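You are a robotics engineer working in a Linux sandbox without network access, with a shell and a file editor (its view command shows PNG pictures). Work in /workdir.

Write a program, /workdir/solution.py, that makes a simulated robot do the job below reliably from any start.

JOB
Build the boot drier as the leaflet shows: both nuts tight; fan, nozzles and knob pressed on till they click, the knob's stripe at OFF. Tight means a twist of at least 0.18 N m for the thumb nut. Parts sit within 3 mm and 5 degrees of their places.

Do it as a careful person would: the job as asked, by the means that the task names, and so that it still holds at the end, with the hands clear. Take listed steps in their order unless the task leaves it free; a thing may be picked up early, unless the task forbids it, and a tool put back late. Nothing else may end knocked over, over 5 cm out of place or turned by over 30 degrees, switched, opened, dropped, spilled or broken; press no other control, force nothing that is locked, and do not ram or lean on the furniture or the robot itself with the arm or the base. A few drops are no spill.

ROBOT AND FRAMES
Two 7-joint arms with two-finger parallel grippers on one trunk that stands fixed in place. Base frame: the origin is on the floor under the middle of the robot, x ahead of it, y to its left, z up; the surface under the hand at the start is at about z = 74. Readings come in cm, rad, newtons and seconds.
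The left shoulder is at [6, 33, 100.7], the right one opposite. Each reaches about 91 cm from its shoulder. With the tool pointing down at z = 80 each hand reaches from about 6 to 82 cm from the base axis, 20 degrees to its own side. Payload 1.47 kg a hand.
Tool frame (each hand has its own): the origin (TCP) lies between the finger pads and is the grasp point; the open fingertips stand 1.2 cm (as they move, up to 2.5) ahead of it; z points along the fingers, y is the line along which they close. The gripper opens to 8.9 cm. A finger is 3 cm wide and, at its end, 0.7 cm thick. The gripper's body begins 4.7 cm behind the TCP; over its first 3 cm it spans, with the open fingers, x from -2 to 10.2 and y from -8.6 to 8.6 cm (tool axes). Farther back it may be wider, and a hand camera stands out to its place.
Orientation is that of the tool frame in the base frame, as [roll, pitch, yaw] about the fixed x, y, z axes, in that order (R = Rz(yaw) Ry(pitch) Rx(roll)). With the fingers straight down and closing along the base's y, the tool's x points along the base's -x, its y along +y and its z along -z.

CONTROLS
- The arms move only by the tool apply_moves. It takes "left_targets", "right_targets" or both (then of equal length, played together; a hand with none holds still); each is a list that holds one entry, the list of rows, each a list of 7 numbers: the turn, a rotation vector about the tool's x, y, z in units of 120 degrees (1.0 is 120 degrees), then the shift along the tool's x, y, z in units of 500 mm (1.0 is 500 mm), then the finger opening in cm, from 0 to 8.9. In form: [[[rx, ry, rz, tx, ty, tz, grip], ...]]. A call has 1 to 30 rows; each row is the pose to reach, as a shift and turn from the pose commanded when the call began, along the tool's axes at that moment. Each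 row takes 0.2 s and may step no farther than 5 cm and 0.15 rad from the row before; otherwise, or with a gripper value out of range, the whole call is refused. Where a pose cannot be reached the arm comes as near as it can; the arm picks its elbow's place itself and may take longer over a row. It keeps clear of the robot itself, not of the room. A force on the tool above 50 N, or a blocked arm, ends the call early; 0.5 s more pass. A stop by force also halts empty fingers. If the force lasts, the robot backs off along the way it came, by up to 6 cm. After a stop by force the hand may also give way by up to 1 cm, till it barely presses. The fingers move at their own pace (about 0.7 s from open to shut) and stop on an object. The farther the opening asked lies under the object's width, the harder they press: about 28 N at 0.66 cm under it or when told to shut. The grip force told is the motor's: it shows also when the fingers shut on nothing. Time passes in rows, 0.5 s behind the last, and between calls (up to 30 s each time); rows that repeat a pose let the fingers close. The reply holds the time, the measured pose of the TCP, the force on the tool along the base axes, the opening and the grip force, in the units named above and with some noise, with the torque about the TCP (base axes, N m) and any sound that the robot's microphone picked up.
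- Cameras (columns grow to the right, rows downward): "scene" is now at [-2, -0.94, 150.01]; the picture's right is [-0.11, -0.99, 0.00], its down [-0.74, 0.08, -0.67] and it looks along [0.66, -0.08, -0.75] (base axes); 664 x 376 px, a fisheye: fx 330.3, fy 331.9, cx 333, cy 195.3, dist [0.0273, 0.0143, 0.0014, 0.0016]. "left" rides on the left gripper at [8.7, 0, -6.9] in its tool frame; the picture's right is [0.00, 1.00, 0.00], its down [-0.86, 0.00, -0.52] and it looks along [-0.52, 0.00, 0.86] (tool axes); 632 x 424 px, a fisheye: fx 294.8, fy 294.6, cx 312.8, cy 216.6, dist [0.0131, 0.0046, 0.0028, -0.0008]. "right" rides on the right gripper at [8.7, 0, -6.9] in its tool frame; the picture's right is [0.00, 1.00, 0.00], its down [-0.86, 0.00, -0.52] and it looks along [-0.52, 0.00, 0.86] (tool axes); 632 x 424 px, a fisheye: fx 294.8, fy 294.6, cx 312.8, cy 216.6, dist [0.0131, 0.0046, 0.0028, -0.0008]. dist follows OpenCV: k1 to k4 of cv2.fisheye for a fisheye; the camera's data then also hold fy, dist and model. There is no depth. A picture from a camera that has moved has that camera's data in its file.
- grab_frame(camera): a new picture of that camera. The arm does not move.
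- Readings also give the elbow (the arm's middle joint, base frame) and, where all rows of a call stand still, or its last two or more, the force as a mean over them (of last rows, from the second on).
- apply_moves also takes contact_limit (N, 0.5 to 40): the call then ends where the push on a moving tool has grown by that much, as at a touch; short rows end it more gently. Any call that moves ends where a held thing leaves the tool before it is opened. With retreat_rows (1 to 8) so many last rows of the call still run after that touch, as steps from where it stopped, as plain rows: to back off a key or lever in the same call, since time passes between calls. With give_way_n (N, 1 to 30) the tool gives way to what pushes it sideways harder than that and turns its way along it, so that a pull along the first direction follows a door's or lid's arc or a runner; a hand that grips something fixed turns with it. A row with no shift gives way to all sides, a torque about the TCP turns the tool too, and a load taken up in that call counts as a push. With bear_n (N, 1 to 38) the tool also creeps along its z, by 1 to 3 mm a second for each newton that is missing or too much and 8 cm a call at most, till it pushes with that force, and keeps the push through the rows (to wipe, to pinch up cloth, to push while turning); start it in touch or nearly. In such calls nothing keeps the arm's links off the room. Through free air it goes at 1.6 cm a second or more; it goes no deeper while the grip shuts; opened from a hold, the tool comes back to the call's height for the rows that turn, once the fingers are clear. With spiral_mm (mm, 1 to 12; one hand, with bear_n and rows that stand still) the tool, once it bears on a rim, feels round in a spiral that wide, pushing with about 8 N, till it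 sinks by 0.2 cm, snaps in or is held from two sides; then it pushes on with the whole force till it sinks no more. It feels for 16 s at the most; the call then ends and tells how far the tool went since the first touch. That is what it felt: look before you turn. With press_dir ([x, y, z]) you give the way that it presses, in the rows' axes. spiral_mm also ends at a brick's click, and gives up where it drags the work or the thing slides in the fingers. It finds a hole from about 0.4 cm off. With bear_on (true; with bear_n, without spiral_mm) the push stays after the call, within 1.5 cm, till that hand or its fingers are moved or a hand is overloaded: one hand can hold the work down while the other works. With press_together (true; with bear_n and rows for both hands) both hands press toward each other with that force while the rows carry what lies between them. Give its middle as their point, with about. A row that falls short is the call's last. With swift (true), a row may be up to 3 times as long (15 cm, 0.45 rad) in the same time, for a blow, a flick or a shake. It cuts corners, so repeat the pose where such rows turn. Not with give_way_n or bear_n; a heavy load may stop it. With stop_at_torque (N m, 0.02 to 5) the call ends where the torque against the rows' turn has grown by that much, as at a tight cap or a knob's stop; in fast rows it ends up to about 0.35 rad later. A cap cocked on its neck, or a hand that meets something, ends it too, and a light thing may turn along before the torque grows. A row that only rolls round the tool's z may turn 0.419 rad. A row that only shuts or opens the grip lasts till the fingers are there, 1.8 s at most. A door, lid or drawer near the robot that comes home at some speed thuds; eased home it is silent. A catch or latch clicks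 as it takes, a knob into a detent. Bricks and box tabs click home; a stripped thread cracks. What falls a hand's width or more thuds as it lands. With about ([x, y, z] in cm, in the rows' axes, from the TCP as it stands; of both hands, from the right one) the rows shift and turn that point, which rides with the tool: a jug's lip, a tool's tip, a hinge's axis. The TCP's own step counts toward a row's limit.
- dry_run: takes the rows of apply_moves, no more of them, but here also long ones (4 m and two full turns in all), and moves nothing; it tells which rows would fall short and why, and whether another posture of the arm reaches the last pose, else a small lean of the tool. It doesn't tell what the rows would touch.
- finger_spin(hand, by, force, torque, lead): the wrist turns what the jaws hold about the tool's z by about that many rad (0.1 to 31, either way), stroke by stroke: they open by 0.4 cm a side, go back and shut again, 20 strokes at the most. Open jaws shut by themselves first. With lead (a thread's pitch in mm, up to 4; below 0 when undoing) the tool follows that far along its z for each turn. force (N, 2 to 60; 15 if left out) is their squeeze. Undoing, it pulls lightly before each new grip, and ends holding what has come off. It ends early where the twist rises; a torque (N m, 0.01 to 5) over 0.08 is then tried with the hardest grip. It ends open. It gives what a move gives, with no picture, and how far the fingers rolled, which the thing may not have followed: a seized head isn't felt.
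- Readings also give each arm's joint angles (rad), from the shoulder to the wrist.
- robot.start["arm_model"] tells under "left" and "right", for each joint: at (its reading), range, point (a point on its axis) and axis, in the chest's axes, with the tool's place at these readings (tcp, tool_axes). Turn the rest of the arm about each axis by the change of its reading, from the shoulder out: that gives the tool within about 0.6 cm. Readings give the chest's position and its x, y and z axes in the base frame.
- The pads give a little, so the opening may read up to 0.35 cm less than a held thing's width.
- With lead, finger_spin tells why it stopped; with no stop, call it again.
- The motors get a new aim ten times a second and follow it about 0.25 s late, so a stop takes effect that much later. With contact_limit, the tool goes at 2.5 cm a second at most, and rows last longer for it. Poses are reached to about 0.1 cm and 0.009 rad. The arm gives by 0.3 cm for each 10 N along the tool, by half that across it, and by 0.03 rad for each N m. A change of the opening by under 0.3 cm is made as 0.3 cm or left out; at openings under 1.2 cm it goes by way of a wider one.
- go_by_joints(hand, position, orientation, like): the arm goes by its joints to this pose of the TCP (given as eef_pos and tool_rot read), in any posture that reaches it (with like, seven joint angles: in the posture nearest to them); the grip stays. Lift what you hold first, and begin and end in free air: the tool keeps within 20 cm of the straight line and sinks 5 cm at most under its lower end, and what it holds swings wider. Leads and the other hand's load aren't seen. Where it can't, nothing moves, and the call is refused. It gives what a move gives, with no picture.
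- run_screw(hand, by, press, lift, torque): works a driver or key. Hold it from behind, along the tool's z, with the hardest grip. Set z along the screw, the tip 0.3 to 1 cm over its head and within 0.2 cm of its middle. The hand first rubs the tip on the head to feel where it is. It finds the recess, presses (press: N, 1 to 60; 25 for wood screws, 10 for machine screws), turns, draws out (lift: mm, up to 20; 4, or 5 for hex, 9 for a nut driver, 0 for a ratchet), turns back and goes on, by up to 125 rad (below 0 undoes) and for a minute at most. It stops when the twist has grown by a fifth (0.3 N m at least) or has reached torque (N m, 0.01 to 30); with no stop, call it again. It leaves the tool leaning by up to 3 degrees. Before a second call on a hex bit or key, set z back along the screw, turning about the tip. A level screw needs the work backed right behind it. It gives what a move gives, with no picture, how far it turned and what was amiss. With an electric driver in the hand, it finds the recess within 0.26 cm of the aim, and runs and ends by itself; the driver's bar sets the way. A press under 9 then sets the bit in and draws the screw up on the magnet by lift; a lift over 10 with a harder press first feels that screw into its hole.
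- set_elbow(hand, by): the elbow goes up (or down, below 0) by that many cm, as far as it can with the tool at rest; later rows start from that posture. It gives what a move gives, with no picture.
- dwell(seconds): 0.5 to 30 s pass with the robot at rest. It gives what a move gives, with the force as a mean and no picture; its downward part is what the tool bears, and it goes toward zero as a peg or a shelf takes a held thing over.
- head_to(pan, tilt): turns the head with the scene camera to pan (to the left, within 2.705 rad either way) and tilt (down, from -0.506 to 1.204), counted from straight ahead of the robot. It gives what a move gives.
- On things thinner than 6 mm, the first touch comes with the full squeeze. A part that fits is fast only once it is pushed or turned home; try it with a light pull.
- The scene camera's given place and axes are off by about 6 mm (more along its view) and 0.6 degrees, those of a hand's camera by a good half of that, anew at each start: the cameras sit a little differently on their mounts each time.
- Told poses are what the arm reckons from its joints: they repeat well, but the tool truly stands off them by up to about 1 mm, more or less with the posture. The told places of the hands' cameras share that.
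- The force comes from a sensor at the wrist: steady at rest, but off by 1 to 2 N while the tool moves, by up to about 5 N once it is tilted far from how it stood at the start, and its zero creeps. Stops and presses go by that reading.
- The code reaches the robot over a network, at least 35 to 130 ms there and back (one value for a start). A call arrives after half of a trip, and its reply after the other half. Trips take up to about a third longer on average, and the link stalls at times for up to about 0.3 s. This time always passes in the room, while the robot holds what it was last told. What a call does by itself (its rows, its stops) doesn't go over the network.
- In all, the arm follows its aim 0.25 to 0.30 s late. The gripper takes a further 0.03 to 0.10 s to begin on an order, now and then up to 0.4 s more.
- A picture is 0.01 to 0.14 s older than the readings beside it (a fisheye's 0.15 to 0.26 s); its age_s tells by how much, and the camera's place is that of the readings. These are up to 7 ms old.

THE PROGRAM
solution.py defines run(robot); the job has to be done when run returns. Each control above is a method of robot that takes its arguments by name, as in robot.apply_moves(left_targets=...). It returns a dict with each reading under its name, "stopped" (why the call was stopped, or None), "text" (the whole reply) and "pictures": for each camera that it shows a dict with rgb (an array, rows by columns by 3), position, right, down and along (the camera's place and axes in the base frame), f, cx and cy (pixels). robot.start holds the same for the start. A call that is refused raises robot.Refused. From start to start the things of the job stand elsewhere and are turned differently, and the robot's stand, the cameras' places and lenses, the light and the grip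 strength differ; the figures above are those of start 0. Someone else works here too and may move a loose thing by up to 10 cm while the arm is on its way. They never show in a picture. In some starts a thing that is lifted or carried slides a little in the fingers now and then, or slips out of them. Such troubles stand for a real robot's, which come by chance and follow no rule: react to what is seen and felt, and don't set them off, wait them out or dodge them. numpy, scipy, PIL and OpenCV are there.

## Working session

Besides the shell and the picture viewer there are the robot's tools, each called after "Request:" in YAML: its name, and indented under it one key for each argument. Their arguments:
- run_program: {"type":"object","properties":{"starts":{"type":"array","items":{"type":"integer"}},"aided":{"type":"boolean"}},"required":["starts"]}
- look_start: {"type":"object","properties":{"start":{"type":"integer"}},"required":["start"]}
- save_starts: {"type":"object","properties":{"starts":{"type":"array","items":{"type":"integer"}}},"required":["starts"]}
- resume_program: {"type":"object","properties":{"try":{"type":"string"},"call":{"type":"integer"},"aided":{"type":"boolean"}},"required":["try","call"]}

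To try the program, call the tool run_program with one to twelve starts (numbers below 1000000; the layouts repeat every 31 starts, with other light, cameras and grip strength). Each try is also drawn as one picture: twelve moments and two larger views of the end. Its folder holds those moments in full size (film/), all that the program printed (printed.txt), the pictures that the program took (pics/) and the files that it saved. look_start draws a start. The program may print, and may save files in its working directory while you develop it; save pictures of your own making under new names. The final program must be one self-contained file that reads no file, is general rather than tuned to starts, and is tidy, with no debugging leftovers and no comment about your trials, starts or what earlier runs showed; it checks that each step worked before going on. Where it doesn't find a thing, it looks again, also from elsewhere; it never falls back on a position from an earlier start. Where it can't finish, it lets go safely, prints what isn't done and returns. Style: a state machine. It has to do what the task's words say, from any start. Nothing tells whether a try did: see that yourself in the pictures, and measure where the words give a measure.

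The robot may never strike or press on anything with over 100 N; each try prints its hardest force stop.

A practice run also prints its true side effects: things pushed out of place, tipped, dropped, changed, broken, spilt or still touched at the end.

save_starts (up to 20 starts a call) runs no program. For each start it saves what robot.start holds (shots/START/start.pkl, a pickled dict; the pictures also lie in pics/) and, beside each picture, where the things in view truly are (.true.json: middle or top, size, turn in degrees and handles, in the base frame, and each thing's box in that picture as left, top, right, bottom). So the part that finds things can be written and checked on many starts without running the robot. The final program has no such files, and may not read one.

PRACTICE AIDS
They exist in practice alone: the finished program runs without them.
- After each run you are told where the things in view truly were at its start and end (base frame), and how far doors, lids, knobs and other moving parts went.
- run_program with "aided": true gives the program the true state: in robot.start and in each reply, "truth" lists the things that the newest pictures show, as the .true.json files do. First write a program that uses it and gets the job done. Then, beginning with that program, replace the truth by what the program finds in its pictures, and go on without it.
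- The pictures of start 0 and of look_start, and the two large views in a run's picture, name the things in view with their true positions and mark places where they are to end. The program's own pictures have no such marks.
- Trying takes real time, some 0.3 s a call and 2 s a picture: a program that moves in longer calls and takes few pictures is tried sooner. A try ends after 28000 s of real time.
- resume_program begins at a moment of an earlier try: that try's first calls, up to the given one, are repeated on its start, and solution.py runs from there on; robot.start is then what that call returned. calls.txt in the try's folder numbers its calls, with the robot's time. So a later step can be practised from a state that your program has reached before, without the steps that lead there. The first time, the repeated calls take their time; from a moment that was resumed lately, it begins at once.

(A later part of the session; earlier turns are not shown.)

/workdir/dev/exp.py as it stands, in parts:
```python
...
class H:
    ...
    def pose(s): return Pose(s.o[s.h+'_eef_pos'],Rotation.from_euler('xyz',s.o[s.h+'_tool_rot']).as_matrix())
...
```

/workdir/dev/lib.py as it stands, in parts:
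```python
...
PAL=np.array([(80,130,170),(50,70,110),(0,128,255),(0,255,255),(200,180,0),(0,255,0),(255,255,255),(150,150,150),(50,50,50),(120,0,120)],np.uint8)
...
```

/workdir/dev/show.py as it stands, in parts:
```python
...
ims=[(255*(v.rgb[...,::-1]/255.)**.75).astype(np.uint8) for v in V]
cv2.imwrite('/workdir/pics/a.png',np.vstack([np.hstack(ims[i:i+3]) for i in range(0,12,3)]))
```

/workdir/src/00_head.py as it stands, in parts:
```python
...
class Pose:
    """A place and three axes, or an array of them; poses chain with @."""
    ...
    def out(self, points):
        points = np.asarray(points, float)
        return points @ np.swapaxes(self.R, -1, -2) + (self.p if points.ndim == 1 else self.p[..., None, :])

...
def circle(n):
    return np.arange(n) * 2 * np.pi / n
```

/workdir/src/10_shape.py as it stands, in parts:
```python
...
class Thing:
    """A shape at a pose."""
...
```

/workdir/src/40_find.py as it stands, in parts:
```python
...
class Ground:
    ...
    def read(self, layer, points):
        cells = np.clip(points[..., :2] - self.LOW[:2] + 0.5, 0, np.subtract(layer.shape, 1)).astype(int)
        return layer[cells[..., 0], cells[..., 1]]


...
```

```bash
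cd /workdir; cat src/40_find.py; cat dev/lib.py dev/t2.py
```

```text
# ---------------------------------------------------------------- finding things

UPRIGHT, ON_SIDE, ON_END, UPSIDE_DOWN = turn([[0, 0, 0], [0, np.pi / 2, 0], [np.pi / 2, 0, 0], [np.pi, 0, 0]])
ROUND_RESTS = [UPRIGHT, ON_SIDE, UPSIDE_DOWN]

# For each kind: how many there are, the paints that it shows, and the ways it can rest on a level top.
KINDS = {"base": (1, [TEAL, WHITE], [UPRIGHT]), "cover": (1, [DARK], [UPRIGHT]),
         "long tube": (2, [TEAL, DARK], ROUND_RESTS), "fan": (1, [ORANGE], ROUND_RESTS),
         "filter": (2, [GREEN, DARK], [UPRIGHT, ON_SIDE, ON_END]), "nozzle": (4, [ORANGE], ROUND_RESTS),
         "short tube": (2, [WHITE, DARK], ROUND_RESTS), "nut": (2, [BRASS], ROUND_RESTS), "knob": (1, [DARK], ROUND_RESTS)}


def swollen(mask, by):
    return cv2.dilate(np.uint8(mask), cv2.getStructuringElement(cv2.MORPH_ELLIPSE, (2 * by + 1,) * 2)) > 0


def lattice(low, high, pitch):
    return np.stack(np.meshgrid(*[np.arange(a, b + 1e-6, pitch) for a, b in zip(low, high)], indexing="ij"), -1)


def flipped(thing, R=UPSIDE_DOWN):
    return thing.at(thing.pose @ Pose(thing.shape.middle, R) @ Pose(-thing.shape.middle))


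def alike(a, b, within=0.6):
    """Whether two things of a kind lie the same way in the same place."""
    same_end = a.kind == "filter" or a.pose.z @ b.pose.z > 0.9
    return same_end and max(a.distance(b.skin).max(), b.distance(a.skin).max()) < within


def best_views(views, thing, others=(), n=6):
    """The views that show most of the thing, near and unhidden."""
    points = thing.pose.out(thing.shape.probes[0][:40] + thing.shape.middle)
    worth = [view.shows(points, others).mean() / np.linalg.norm(view.camera.p - thing.middle) for view in views]
    return [views[k] for k in np.argsort(worth)[::-1][:n] if worth[k] > 0.3 * max(worth)]


def settle(thing):
    """Lays a thing that seems to rest on a level top exactly onto it; tells whether it did."""
    up = thing.pose.R[2]
    for rest in KINDS[thing.kind][2]:
        if thing.kind == "filter":
            wanted = rest[2] * (1 if rest[2] @ up > 0 else -1)
        else:
            wanted = unit(up * [1, 1, 0] + 1e-9) if rest is ON_SIDE else rest[2]
        if angle_between(up, wanted) < 0.015 + 0.16 / thing.shape.radius:
            R = thing.pose.R @ turn_onto(wanted, up)
            pose = Pose(thing.middle - R @ thing.shape.middle, R)
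            gaps = LEVELS[:1 if thing.kind == "base" else 3] - pose.out(thing.shape.points)[:, 2].min()
            gap = gaps[np.abs(gaps).argmin()]
            if abs(gap) < 0.35 or thing.kind == "base":
                thing.pose = pose.shifted(gap * UP)
                return True
    return False


class Ground:
    """The table's top as a map of 1 cm cells: where it is, and how high the unknown things on it may stand."""

    LOW = np.array([10.0, -90.0, TABLE])
    CELLS = lattice(LOW, (120, 90, TABLE), 1.0)[:, :, 0]

    def __init__(self, wood):
        parts, _ = ndimage.label(ndimage.binary_opening(wood, iterations=2))
        large = (parts > 0) & (np.bincount(parts.flat)[parts] > 200)
        outline = cv2.convexHull(np.argwhere(large).astype(np.int32)[:, ::-1])
        self.top = cv2.fillConvexPoly(np.zeros(wood.shape, np.uint8), outline, 1) > 0
        self.inland = ndimage.distance_transform_edt(np.pad(self.top, 1))[1:-1, 1:-1]
        self.height = np.full(wood.shape, TABLE)

    def note_clutter(self, strange):
        """Takes the wide patches of what isn't table or part for things that rise steeply from their rims."""
        strange = strange & np.maximum.accumulate(self.inland > 1, axis=0)
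        wide = ndimage.binary_dilation(ndimage.distance_transform_edt(strange) > 3.5, iterations=12, mask=strange)
        depth = ndimage.distance_transform_edt(ndimage.binary_dilation(wide))
        self.height = TABLE + np.where(depth > 0, np.minimum(2 + 1.8 * depth, 30), 0)

    def read(self, layer, points):
        cells = np.clip(points[..., :2] - self.LOW[:2] + 0.5, 0, np.subtract(layer.shape, 1)).astype(int)
        return layer[cells[..., 0], cells[..., 1]]


class Search:
    """Finds things by their paints in several views. What is accounted for is painted out, so it isn't found again."""

    def __init__(self, views, ground=None):
        self.views, self.maps, self.known = views, [view.paints.copy() for view in views], []
        for view, paints in zip(views, self.maps):
            rows, columns = np.ogrid[:paints.shape[0], :paints.shape[1]]
            paints[np.hypot(columns - view.centre[0], rows - view.centre[1]) > 1.05 * view.focal[0]] = NONE
            paints[[0, -1]] = paints[:, [0, -1]] = NONE
            for thing in view.blinds:
                self.paint_out(view, paints, thing, 7)
        self.wood = self.counts(Ground.CELLS)[..., [WOOD, PALE]].sum(-1)
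        self.ground = ground or Ground(self.wood > 0.55)

    def ignore_clutter(self):
        """Once base and cover are accounted for, what else is wide is no part: the floor, the leaflet, a cloth."""
        clear = np.min([thing.distance(Ground.CELLS) for thing in self.known if thing.kind not in BOARDS], 0) > 3
        self.ground.note_clutter((self.wood < 0.2) & clear & (self.counts(Ground.CELLS)[..., ORANGE] < 0.5))
        for view, paints in zip(self.views, self.maps):
            for group, widest in (([WHITE, GREY], 150), ([DARK], 100), ([BRASS], 30)):
                _, blobs, sizes, _ = cv2.connectedComponentsWithStats(np.uint8(np.isin(paints, group)))
                wide = sizes[:, cv2.CC_STAT_AREA] * ((view.camera.p[2] - TABLE) / view.focal[0]) ** 2 > widest
                paints[wide[blobs] & (blobs > 0)] = NONE

    @staticmethod
    def paint_out(view, paints, thing, margin=3):
        window, canvas = view.drawn(thing, margin)
        for paint in {paint for paint, _ in thing.shape.pieces}:
            paints[window][swollen(canvas == paint, margin) & ACCOUNTS_FOR[paint, paints[window]]] = NONE

    def likeness(self, thing):
        """How well the thing's paints fill its outlines in the views and end there; less if it is sunk in or afloat."""
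        gain, area = 0.0, 1.0
        for view, paints in zip(self.views, self.maps):
            window, canvas = view.drawn(thing, 8)
            inside, seen = canvas != WOOD, paints[window]
            beyond = seen[swollen(inside, 7) & ~swollen(inside, 1)]
            gain += np.maximum(LIKE[canvas[inside], seen[inside]], -0.3).sum()
            area += np.where(seen[inside] == NONE, 0.4, 1).sum() + np.isin(beyond, KINDS[thing.kind][1]).sum()
        skin = thing.skin
        raised = skin + np.maximum(TABLE + 0.45 - skin[:, 2:], 0) * UP
        gaps = np.min([skin[:, 2] - TABLE] + [other.distance(raised) for other in self.known], 0)
        return max(gain, 0) / area * np.mean(gaps > -0.3) * (1 if gaps.min() < 1 or skin[:, 2].min() < LEVELS[-1] + 0.3 else 0.5)

    def accept(self, thing):
        self.known.append(thing)
        for view, paints in zip(self.views, self.maps):
            self.paint_out(view, paints, thing)

    def counts(self, points):
        """For each point, the share of the views that show each paint there."""
        points = points.astype(np.float32)
        seen = np.stack([paints.take(view.cells(points)) for view, paints in zip(self.views, self.maps)])
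        counts = np.stack([(seen == paint).sum(0, np.uint8) for paint in range(NONE)], -1)
        return counts / (counts.sum(-1, keepdims=True, dtype=np.float32) + 1)

    def seeds(self, kind, n):
        """Places where the views agree on a spot of one of the kind's paints, n at most for each."""
        corners, size = self.ground.CELLS[self.ground.top], {"cover": 4, "base": 2, "fan": 1.3}.get(kind, 0.6)
        grid = lattice(corners.min(0) + (-2, 0, 0.8), corners.max(0) + (0, 0, 4 if size > 1.5 else 16), 1.0)
        counts, found = self.counts(grid), []
        taken = self.ground.read(swollen(np.maximum.accumulate(self.ground.height) > TABLE, 1) | ~swollen(self.ground.top, 1), grid)
        for thing in self.known:
            near = np.abs(grid - thing.middle).max(-1) < thing.shape.radius
            taken[near] |= thing.distance(grid[near]) < 0.3 * (thing.kind not in BOARDS)
        for paint in KINDS[kind][1][:1 + (kind == "short tube")]:
            votes = np.maximum(counts @ LIKE[paint, :NONE], 0) ** 2
            votes = ndimage.gaussian_filter(votes, (size, size, 0.5)) - 0.8 * ndimage.gaussian_filter(votes, (4 * size, 4 * size, 0.5))
            votes[taken] = 0
            least = max(0.02, 0.15 * votes.max())
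            for _ in range(n):
                if votes.max() > least:
                    found.append(grid[np.unravel_index(votes.argmax(), votes.shape)])
                    votes[np.linalg.norm((grid - found[-1])[..., :2], axis=-1) < max(2.5, 0.5 * SHAPES[kind].radius)] = 0
        return found

    def guesses(self, kind, seed):
        """Poses near the seed that suit the paints: the best for each way of resting, and the best of any tilt."""
        shape, flat = SHAPES[kind], len(KINDS[kind][2]) == 1
        points, weights = shape.probes
        pitch, reach = np.clip(shape.radius / 11, 0.3, 0.8), 1.7 * shape.radius + 2
        low = np.array([seed[0] - reach, seed[1] - reach, TABLE - 1.5])
        high = np.array([seed[0] + reach, seed[1] + reach, seed[2] + (8 if flat else reach)])
        grid = lattice(low, high, pitch)
        votes = self.counts(grid) @ np.max([LIKE[KINDS[kind][1][0]], *np.minimum(LIKE[KINDS[kind][1]], 0.7)], 0)[:NONE]
        votes[grid[..., 2] < TABLE - 0.8] = -0.5

        def worth(poses):
            cells = np.clip((poses.out(points) - low) / pitch + 0.5, 0, np.subtract(votes.shape[:3], 1)).astype(int)
            found = votes[cells[..., 0], cells[..., 1], cells[..., 2]]
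            return np.maximum(found, np.where(weights > 0, -1, 0)) @ weights

        found = []
        for rest in KINDS[kind][2] + [None] * (not flat):
            R = turn(CHANCE.normal(size=(1200, 3)) * 3) if rest is None else level(0 * UP, CHANCE.uniform(0, 7, 1200)).R @ rest
            places = seed - np.einsum("nij,nj->ni", R, CHANCE.choice(shape.skin, 1200) - shape.middle) + CHANCE.normal(size=(1200, 3)) / 2
            if rest is not None:
                lowest = ((shape.points - shape.middle) @ rest[2]).min()
                places[:, 2] = CHANCE.choice(LEVELS[:1 if kind == "base" else 3], 1200) - lowest
            poses = Pose(places, R)
            for step in (0.3, 0.2, 0.12, 0.08, 0.05, 0.03):
                poses = poses[np.argsort(-worth(poses))[:15].repeat(20)]
                shift, spin = CHANCE.normal(size=(2, 300, 3)) * step * (np.arange(300) % 20 > 0)[:, None]
                if rest is not None:
                    shift, spin = shift * (1 - UP), spin * UP
                poses = Pose(poses.p + shift * shape.radius * 0.6, turn(spin) @ poses.R)
            thing = Thing(kind, poses[worth(poses).argmax()] @ Pose(-shape.middle))
            if kind == "base":
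                return [flipped(thing, turn(yaw * UP)) for yaw in circle(4)]
            ways = [thing, flipped(thing)] if KINDS[kind][2] is ROUND_RESTS else [thing]
            lifts = [0] if rest is None else LEVELS - thing.skin[:, 2].min()
            found += [way.at(way.pose.shifted(lift * UP)) for way in ways for lift in lifts]
        return found

    def refined(self, thing, tilt):
        """The thing fitted to its edges with so much freedom to tilt, behind how well the views bear it out."""
        thing = thing.at(thing.pose)
        views = best_views(self.views, thing, self.known)
        wide = (6, 4) if thing.shape.radius > 10 else ()
        support = fit(views, thing, [1, 1, 2 * tilt, tilt, tilt, 0.25], self.known, wide + (3, 2, 1.5, 1, 0.7))
        likely = 1 + settle(thing) * (0.1 if thing.pose.z[2] > 0.9 else 0.05)
        return support ** 0.5 * self.likeness(thing) * likely, thing

    def find(self, kind, n):
        """Up to n more things of a kind."""
        guesses = [(self.likeness(guess), guess) for seed in self.seeds(kind, n + 3) for guess in self.guesses(kind, seed)]
        guesses.sort(key=lambda guess: guess[0])
        found, fitted, tried = [], [], []
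        while len(found) < n and (guesses or fitted):
            while guesses and guesses[-1][0] > max([0.12] + [0.85 * value for value, _ in fitted]):
                thing = guesses.pop()[1]
                if not any(alike(thing, other) for other in tried):
                    tried.append(thing)
                    fitted += [self.refined(thing, 1e-3)] + [self.refined(thing, 0.25)] * (kind != "base")
            value, best = max(fitted, key=lambda f: f[0], default=(0, None))
            if value < 0.15:
                break
            best.value = value
            found.append(best)
            self.accept(best)
            guesses, fitted = ([f for f in listed if np.mean(best.distance(f[1].skin) < 0.3) < 0.25] for listed in (guesses, fitted))
        return found

    def find_boards(self):
        """The two boards that the parts come on: oblongs of darker wood, fixed square to the table."""
        plane, slopes = lattice(Ground.LOW + 0.9 * UP, (120, 90, TABLE + 0.9), 0.5)[:, :, 0], []
        for view, paints in zip(self.views, self.maps):
            cells = view.cells(plane)
            light = np.ma.array(np.log(view.smooth[..., 0].take(cells) + 2), mask=paints.take(cells) > PALE)
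            slopes.append(np.ma.stack([np.ma.diff(light, axis=axis, append=0) for axis in (0, 1)]))
        slopes, votes = np.ma.stack(slopes).mean(0).filled(0).clip(-0.1, 0.1), 0
        for (kind, y), side in itertools.product(BOARDS.items(), (-1, 1)):
            hx, hy = np.int32(2 * SHAPES[kind].boxes[0, 3:5])
            votes += side * np.roll(ndimage.uniform_filter(slopes[0], (3, 2 * hy)), (-side * hx, -2 * y), (0, 1))
            votes += side * np.roll(ndimage.uniform_filter(slopes[1], (2 * hx, 3)), -2 * y - side * hy, 1)
        place, found = plane[np.unravel_index(votes.argmax(), votes.shape)], []
        for kind, y in BOARDS.items():
            tried = [Thing(kind, level(place + (0, y + shift, -0.9), yaw)) for shift in (-1, 1) for yaw in (-0.06, 0, 0.06)]
            views = best_views(self.views, tried[0], self.known, 4)
            values = [fit(views, board, [1, 1, 1e-3, 1e-4, 1e-4, 0.05], self.known, (5, 3, 2, 1)) for board in tried]
            found.append(tried[np.argmax(values)])
            found[-1].value = max(values)
        self.known += found
        return found


import os
os.environ["OMP_NUM_THREADS"]=os.environ["OPENBLAS_NUM_THREADS"]="1"
import pickle,glob,sys,time
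for f in sorted(glob.glob('/workdir/src/*.py')): exec(compile(open(f).read(),f,'exec'))
np.set_printoptions(precision=2,suppress=True,linewidth=170)
SURVEYS={int(r.split('start')[1]):r for r in sorted(glob.glob('/workdir/runs/008_*')+glob.glob('/workdir/runs/011_*')+glob.glob('/workdir/runs/012_*'))}
NAMES={'boot drier base':'base','charcoal filter':'filter','drier cover':'cover','short air tube':'short tube','long air tube':'long tube','fan wheel':'fan','thumb nut':'nut','air nozzle':'nozzle','timer knob':'knob'}
def shot(f,h):
    d=pickle.load(open(f,'rb')); l=d['last']
    return d['pic'],Pose(l[h+'_eef_pos'],Rotation.from_euler('xyz',l[h+'_tool_rot']).as_matrix()),l[h+'_gripper_width']
def survey(n):
    V=[];cal={}
    for h in HANDS:
        S=[shot(f,h) for f in sorted(glob.glob(f'{SURVEYS[n]}/{h[0]}_*.pkl'))]; cal[h]=calibrate(S); V+=[View(*s,*cal[h]) for s in S]
    return V,cal
def truths(n): return [(NAMES[t['name']],np.array(t['centre']),t['yaw'],t['tilt']) for t in pickle.load(open(f'/workdir/shots/{n%31}/all.pkl','rb')) if t['name'] in NAMES]
PAL=np.array([(80,130,170),(50,70,110),(0,128,255),(0,255,255),(200,180,0),(0,255,0),(255,255,255),(150,150,150),(50,50,50),(120,0,120)],np.uint8)
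def overlay(v,things,zoom=2,box=None,gam=.75,at=None):
    im=(255*(v.rgb[...,::-1]/255.)**gam).astype(np.uint8); im=cv2.resize(im,None,fx=zoom,fy=zoom,interpolation=cv2.INTER_CUBIC)
    for th in things:
        W=th.pose.out(th.shape.edges(th.pose.into(v.camera.p))[0]); W=W[v.shows(W,[o for o in things if o is not th and 'board' not in o.kind])]
        for p in (v.pixels(W)+.5)*zoom-.5: cv2.circle(im,(int(p[0]*16),int(p[1]*16)),12,(255,0,255),-1,cv2.LINE_AA,4)
    if box:
        c=(v.pixels(things[0].middle if at is None else np.array(at,float))+.5)*zoom; im=cv2.getRectSubPix(im,box,(float(c[0]),float(c[1])))
    return im
exec(open('/workdir/dev/lib.py').read())
cv2.setNumThreads(1)
for n in [int(a) for a in sys.argv[1:]] or SURVEYS:
    V,cal=survey(n); t0=time.time(); S=Search(V); T=truths(n); out=[]; vals=[]
    for k,(cnt,_,_) in [*list(KINDS.items())[:2],('board',(1,0,0)),*list(KINDS.items())[2:]]:
        F=S.find(k,cnt) if k!='board' else S.find_boards()
        if k=="cover": S.ignore_clutter()
        if len(F)<cnt: out.append(f'MISSING {k}')
        vals.append(k[:2]+k[-1]+' '+' '.join('%02d'%(100*f.value) for f in F))
        for f in F:
            if 'board' in k:
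                c=np.mean([c for kk,c,y,t in T if kk=='long tube'],0)+((-11.5,-4,0) if f.kind=='tube board' else (-11.5,53,0)); e=(f.pose.p-c)[:2]
                if np.abs(e).max()>2.2 or abs(f.pose.yaw)>.1: out.append(f'{f.kind} {e} {np.degrees(f.pose.yaw):.0f}')
                continue
            _,c,y,t=min((x for x in T if x[0]==k),key=lambda x:np.linalg.norm(x[1]-f.middle)); tilt=np.degrees(angle_between(f.pose.z,UP))
            if k=='filter' and abs(180-tilt-t)<abs(tilt-t): tilt=180-tilt
            if np.abs(c-f.middle).max()>(.7 if k in('nut','knob') else .45) or abs(tilt-t)>7 and k not in('nut','knob'): out.append(f'{k} at {c} err {f.middle-c} tilt {tilt:.0f}/{t} v{f.value:.2f}')
    print(n,n%31,'%.0fs'%(time.time()-t0),'|'.join(vals)); [print('     ',o) for o in out]; sys.stdout.flush()
    pickle.dump([(t.kind,t.pose.p,t.pose.R) for t in S.known],open(f'/workdir/dev/found/{n}.pkl','wb'))
```

```bash
cd /workdir; cat dev/exp.py; echo ------; cat dev/e5.py; echo -----
```

```text
import pickle,time
np.set_printoptions(precision=2,suppress=True,linewidth=200)
def down(yaw,pitch=0):
    a=np.radians(yaw); x=np.array([np.cos(a),np.sin(a),0])
    return np.stack([x,np.cross(-UP,x),-UP],1)@turn([0,np.radians(pitch),0])
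CAMP=np.array([8.7,0,-6.9]); CAMA=np.array([-0.517,0,0.856])
def lookat(t,d,yaw,pitch):
    R=down(yaw,pitch); return Pose(np.array(t,float)-d*(R@CAMA)-R@CAMP,R)
NAMES={'boot drier base':'base','charcoal filter':'filter','drier cover':'cover','short air tube':'short tube','long air tube':'long tube','fan wheel':'fan','thumb nut':'nut','air nozzle':'nozzle','timer knob':'knob'}
class H:
    n=0
    def __init__(s,robot,h):
        s.r,s.h,s.o=robot,h,robot.start; s.mount=Pose(); s.grip=8.9; s.aim=s.pose
        if s.o[h+'_grasp_force']>5: s.grip=0
        s.K=Kinematics(robot.start['arm_model'][h],np.array(robot.start['chest position']),robot.start['chest axes'])
    @property
    def pose(s): return Pose(s.o[s.h+'_eef_pos'],Rotation.from_euler('xyz',s.o[s.h+'_tool_rot']).as_matrix())
    @property
    def w(s): return s.o[s.h+'_gripper_width']
    def say(s,tag):
        h=s.h; keep=[l for l in s.o['text'].split('\n') if not any(k in l for k in['chest','head pan','elbow:','joint angles','allow a turn','tool_rot']) and not l.startswith('left_' if h=='right' else 'right_')]
        print('  ',tag,'|'.join(l.replace(h+'_','').replace('contact_force','F').replace('gripper_width','w').replace('grasp_force','g').replace('eef_pos','p').replace('moment','M').replace(': ',' ') for l in keep).replace("the force on the tool changed by as much as was asked; the commanded pose now lies on the row's line, as far along as the tool got",'TOUCH'))
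    def go(s,P):
        q,ok=s.K.solve(P.p,P.R)
        if not ok[0]: print('no ik',P.p)
        s.o=s.r.go_by_joints(hand=s.h,position=P.p.tolist(),orientation=Rotation.from_matrix(P.R).as_euler('xyz').tolist(),like=q[0].tolist()); s.aim=P
    def move(s,P,grip=None,step=3.0,hold=0,tag=None,**kw):
        if grip is not None: s.grip=grip
        d=s.aim.inverse()@P; w=turn_vector(d.R)
        n=int(max(1,np.ceil(np.linalg.norm(d.p)/step),np.ceil(np.linalg.norm(w)/.13)))
        rows=[list(w*k/n/np.radians(120))+list(d.p*k/n/50)+[s.grip] for k in range(1,n+1)]
        rows+=[rows[-1]]*hold
        s.o=s.r.apply_moves(**{s.h+'_targets':[np.array(rows).tolist()]},**kw)
        s.aim=s.pose if s.o['stopped'] or 'bear_n' in kw else P
        if tag: s.say(tag)
    def still(s,n=1,grip=None,tag=None,**kw):
        if grip is not None: s.grip=grip
        s.o=s.r.apply_moves(**{s.h+'_targets':[[[0.]*6+[s.grip]]*n]},**kw)
        if s.o['stopped'] or 'bear_n' in kw: s.aim=s.pose
        if tag: s.say(tag)
    def exact(s,P,n=1):
        for k in range(n):
            s.move(P,hold=1); e=s.pose.p-P.p; a=turn_vector(s.pose.R@P.R.T)
            print('   exact',e,np.degrees(a))
            if np.abs(e[:2]).max()<.025 and np.abs(a).max()<.003: break
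    def look(s,name=None):
        o=s.r.grab_frame(camera=s.h); s.truth=o.get('truth'); H.n+=1
        pickle.dump({'pic':o['pictures'][s.h],'truth':o.get('truth'),'last':{k:v for k,v in s.o.items() if k not in('pictures','arm_model')},'mount':(s.mount.p,s.mount.R)},open((name or 'v%03d'%H.n)+'.pkl','wb'))
        return View(o['pictures'][s.h],s.h,s.pose,s.w,s.mount)
    def calibrate(s,base,others=()):
        V=[]
        for yaw,pit,d in[(0,10,24),(90,0,22),(-90,10,24)]:
            s.go(lookat(base.pose.p+[0,0,3],d,yaw,pit)); V.append(s.look())
        print('calib',fit(V,base,[.3,.3,1e-3,1e-4,1e-4,.03],others,widths=(6,4,3,2,1.5,1,.7),calibrate=True),base.pose.p,np.degrees(base.pose.yaw),s.mount.p.tolist(),turn_vector(s.mount.R).tolist())
    def pick(s,th,tip_z,yaw,width,pre=None,squeeze=0):
        R=down(yaw); c=th.pose.p
        s.go(Pose([c[0],c[1],max(104,th.middle[2]+16)],R)); s.move(Pose([c[0],c[1],tip_z+tip_ahead(width)+5],R),grip=8.9)
        v=s.look(); print('seen',th.kind,fit([v],th,[.3,.3,.01,.003,.003,.05]),th.pose.p,np.degrees(th.pose.yaw))
        c=th.pose.p
        if th.kind in('filter','cover'):
            y=np.degrees(th.pose.yaw)+(90 if th.kind=='filter' else 0); R=down(y+180*round((yaw-y)/180))
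        G=Pose([c[0],c[1],tip_z+tip_ahead(width)],R)
        s.move(G.shifted(2*UP),grip=pre or width+2,hold=2); s.exact(G); s.still(grip=squeeze,tag='shut')
        s.rel=s.pose.inverse()@th.pose
        s.move(G.shifted(UP*(3 if 'tube' not in th.kind else 5)),step=1,tag='lift'); s.move(G.shifted(UP*12))
    def inhand(s,th,v,others=()):
        th.pose=v.tool@s.rel
        sup=fit([v],th,[.2,.03,.1,.003,.03,.003],others,axes=v.tool.R); rel=v.tool.inverse()@th.pose
        print('inhand',th.kind,'%.2f'%sup,rel.p,'moved',rel.p-s.rel.p,np.degrees(turn_vector(rel.R@s.rel.R.T))); s.rel=rel
    def place(s,th,host,local,yaw,gap,hover=2.5,others=()):
        """bring th to gap above host@local"""
        R=down(yaw); goal=host.pose@local
        def tool(g):
            goal=host.pose@local
            if th.kind in('filter','cover','knob'): return (goal@s.rel.inverse()).shifted(UP*g)
            Rr=turn_onto(R@s.rel.z,UP)@R
            return Pose(goal.p-Rr@s.rel.p+UP*g,Rr)
        T=tool(gap+hover); s.go(Pose([T.p[0],T.p[1],max(T.p[2]+5,104)],T.R)); s.move(T)
        for k in range(2):
            v=s.look(); s.inhand(th,v); p0=host.pose.p
            print('host','%.2f'%fit([v],host,[.2,.2,.02,.001,.001,.01],[th]+list(others)),host.pose.p,host.pose.p-p0,np.degrees(host.pose.yaw))
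            s.exact(tool(gap+.2))
        s.seat=tool(0); print('seat',s.seat.p)
        return s.seat
    def leave(s,opening,up=10):
        s.still(grip=opening,tag='open'); s.move(s.pose.shifted(up*UP))
def truth(lst,kind):
    out=[]
    for t in lst:
        if NAMES.get(t['name'])==kind:
            P=level(t['centre'],np.radians(t['yaw'])); P=P@Pose(-SHAPES[kind].middle); out.append(Thing(kind,P))
    return out
------
def show(R,word):
    R.look(); print([(t['centre'],t['yaw'],t['tilt']) for t in R.truth if word in t['name'] or 'base' in t['name']])
def drier():
    c=RIM
    return Shape([("white", 0, 0, 11.5, 7.5, 0, RIM), ("teal", 0, -10, 11.5, 2.5, 0, 3.85),("dark", 0, 0, 11.5, 7.5, c, c+0.45), ("mark", 0, 0, 2.1, 0.65, c+0.45, c+2.55)],
      [("mark", *at, [(1.78, c+0.45), (1.78, c+2.9)]) for at in BACK_SOCKETS + FRONT_SOCKETS]+[("mark", *TIMER, [(0.26, 3.85), (0.26, 4.9)])]+[("mark", *at, [(0.28, c+.45), (0.28, 7.6)]) for at in STUDS],
      [(*at, 1.41, c+2.9, 1) for at in BACK_SOCKETS + FRONT_SOCKETS],pitch=.3)

def press(R,tag,seat,n=25):
    d=(R.aim.R.T@-UP).tolist()
    R.move(seat.shifted(-0.2*UP),contact_limit=3,step=.1,tag='touch'); print('   above seat',R.pose.p[2]-seat.p[2])
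    R.still(2,bear_n=n,spiral_mm=4,press_dir=d,tag='spiral'); print('   above seat',R.pose.p[2]-seat.p[2])
def run(robot):
    L,R=H(robot,'left'),H(robot,'right'); R.mount=Pose([-0.43561835970014606, -0.004033568880593513, 0.11287910913163543],turn([-0.007249250973921315, 0.012176789167362917, 0.002446202454834332]))
    base=Thing('base',level([54.2,2.2,74],np.radians(-89.7)),drier())
    R.still(2,bear_n=25,spiral_mm=4,tag='spiral'); show(R,'knob')
    R.still(3,bear_n=33,tag='bear'); show(R,'knob')
    R.leave(4); show(R,'knob')
    R.go(lookat([55,-28,75],38,0,15)); R.look(); T=R.truth
    placed=[]
    for kind,socks,ln in(('long tube',BACK_SOCKETS,15.2),('short tube',FRONT_SOCKETS,10.2)):
        for tube,at in zip(truth(T,kind),socks[1:]):
            R.pick(tube,74.9+ln-4.5,0,2.75,pre=4.5)
            seat=R.place(tube,base,Pose([*at,RIM+.45]),0 if kind=='long tube' else 180,2.5,hover=1.5,others=placed)
            R.move(seat.shifted(-0.3*UP),contact_limit=4,step=.2,tag='touch')
            if R.pose.p[2]-seat.p[2]>2: R.still(2,bear_n=10,spiral_mm=3,tag='spiral')
            R.leave(4.5); tube.pose=base.pose@Pose([*at,RIM+.45]); placed.append(tube)
    N=truth(T,'nozzle')
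    def put(n,tube,Rr,ln):
        def tool(g):
            Q=turn_onto(Rr@R.rel.z,UP)@Rr; return Pose(tube.pose.out([0,0,ln-1.2])-Q@R.rel.p+UP*g,Q)
        T0=tool(3); R.go(Pose([*T0.p[:2],108],T0.R)); R.move(T0)
        for k in range(2):
            v=R.look(); R.inhand(n,v); p0=tube.pose.p
            print('tube','%.2f'%fit([v],tube,[.2,.2,.02,.001,.001,.001],[n]),tube.pose.p-p0); R.exact(tool(1.5))
        press(R,'n',tool(0)); show(R,'nozzle'); R.still(grip=5,tag='open'); R.move(R.pose@Pose([0,0,-5])); R.move(R.aim.shifted(8*UP)); show(R,'nozzle')
    n=[n for n in N if abs(n.middle[1]+25)<.5][0]; n.pose=level([48,-25,74.9])
    R.pick(n,74.9+1.6,0,3.6,pre=5); put(n,placed[1],down(180),10.2)
    c=np.array([41.9,-23.2,76.7]); R.go(lookat(c,22,0,0)); v=R.look(); best=[]
    for a in np.radians(np.arange(0,360,15)):
        a=np.array([np.cos(a),np.sin(a),0]); t=Thing('nozzle',Pose(c-2.4*a,turn_onto(UP,a))); best.append((fit([v],t,[.2,.2,.02,.01,.01,.1]),t))
    best.sort(key=lambda b:-b[0]); n=best[0][1]; print([(round(b[0],2),b[1].pose.z) for b in best[:6]])
    a=unit(n.pose.z*[1,1,0]); t=np.radians(25); z=-np.cos(t)*UP-np.sin(t)*a; y=unit(np.cross(UP,a)); x=np.cross(y,z)
    if x[2]<0: x,y=-x,-y
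    tip=n.pose.out([0,0,2.6]); tip[2]=74.9+.25+1.5*np.sin(t); G=Pose(tip-z*tip_ahead(3.6),np.stack([x,y,z],1))
    R.still(grip=5); R.go(Pose(G.p-z*5+UP*8,G.R)); R.move(G@Pose([0,0,-5])); R.move(G); R.still(grip=0,tag='shut'); R.rel=R.pose.inverse()@n.pose
    R.move(G.shifted(UP*25),tag='lift')
    Q=turn_onto(n.pose.z,UP)@G.R; Q=turn(UP*(np.radians(75)-np.arctan2(Q[1,2],Q[0,2])))@Q; print('tool z',Q[:,2],'x',Q[:,0])
    put(n,placed[0],Q,15.2)
    R.go(Pose([50,-30,115],down(0))); 
    h=base.pose.out([0,0,RIM+.45+.8+tip_ahead(1.3)]); G=Pose(h,down(180))
    R.go(Pose([*h[:2],112],G.R)); R.still(grip=3); R.look()
    R.go(Pose([50,-30,115],down(0)))
-----
```

View /workdir/start0/pics/000_scene.png

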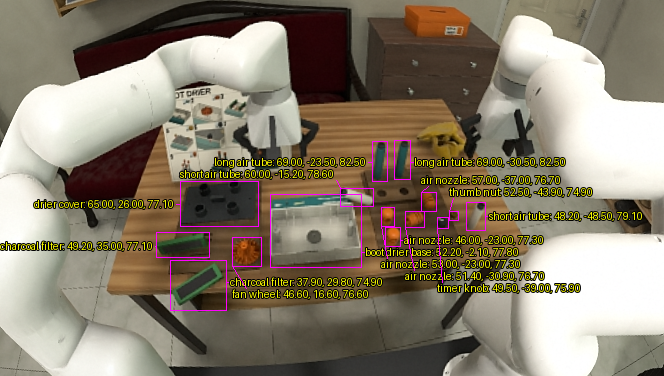

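```bash
cd /workdir; cat > dev/top.py <<'EOF'
exec(open('/workdir/dev/lib.py').read())
def load(n): return [Thing(k,Pose(p,R)) for k,p,R in pickle.load(open(f'/workdir/dev/found/{n}.pkl','rb'))]
def topview(things,s=5.0,label=''):
    W,H=int(124*s),int(70*s); im=np.full((H,W,3),235,np.uint8)
    px=lambda P:np.stack([(62-P[...,1])*s,(95-P[...,0])*s],-1)
    for sy in(33,-33): cv2.circle(im,tuple(np.int32(px(np.array([6,sy,0.])))),int(71*s),(200,200,200),1)
    pieces=[(t.pose.out(p)[:,2].max(),paint,t.pose.out(p)) for t in things for paint,p in t.shape.pieces]
    for z,paint,P in sorted(pieces,key=lambda a:a[0]):
        h=cv2.convexHull(np.int32(16*px(P))); cv2.fillConvexPoly(im,h,PAL[paint].tolist(),cv2.LINE_AA,4); cv2.polylines(im,[h],True,(0,0,0),1,cv2.LINE_AA,4)
    cv2.putText(im,label,(4,18),0,.6,(0,0,200),2); return im
if __name__=='__main__':
    N=[int(a) for a in sys.argv[1:]]
    ims=[topview(load(n),label=f'{n} L{n%31}') for n in N]
    while len(ims)%3: ims.append(ims[0]*0)
    cv2.imwrite('/workdir/pics/a.png',np.vstack([np.hstack(ims[i:i+3]) for i in range(0,len(ims),3)]))
EOF
python3 dev/top.py 31 34 37 38 39 41 42 44 46 47 49 50 && cp pics/a.png pics/b.png && python3 dev/top.py 51 53 55 56 57 58 59 60 43 45 32 33
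```

```text
(no output)
```

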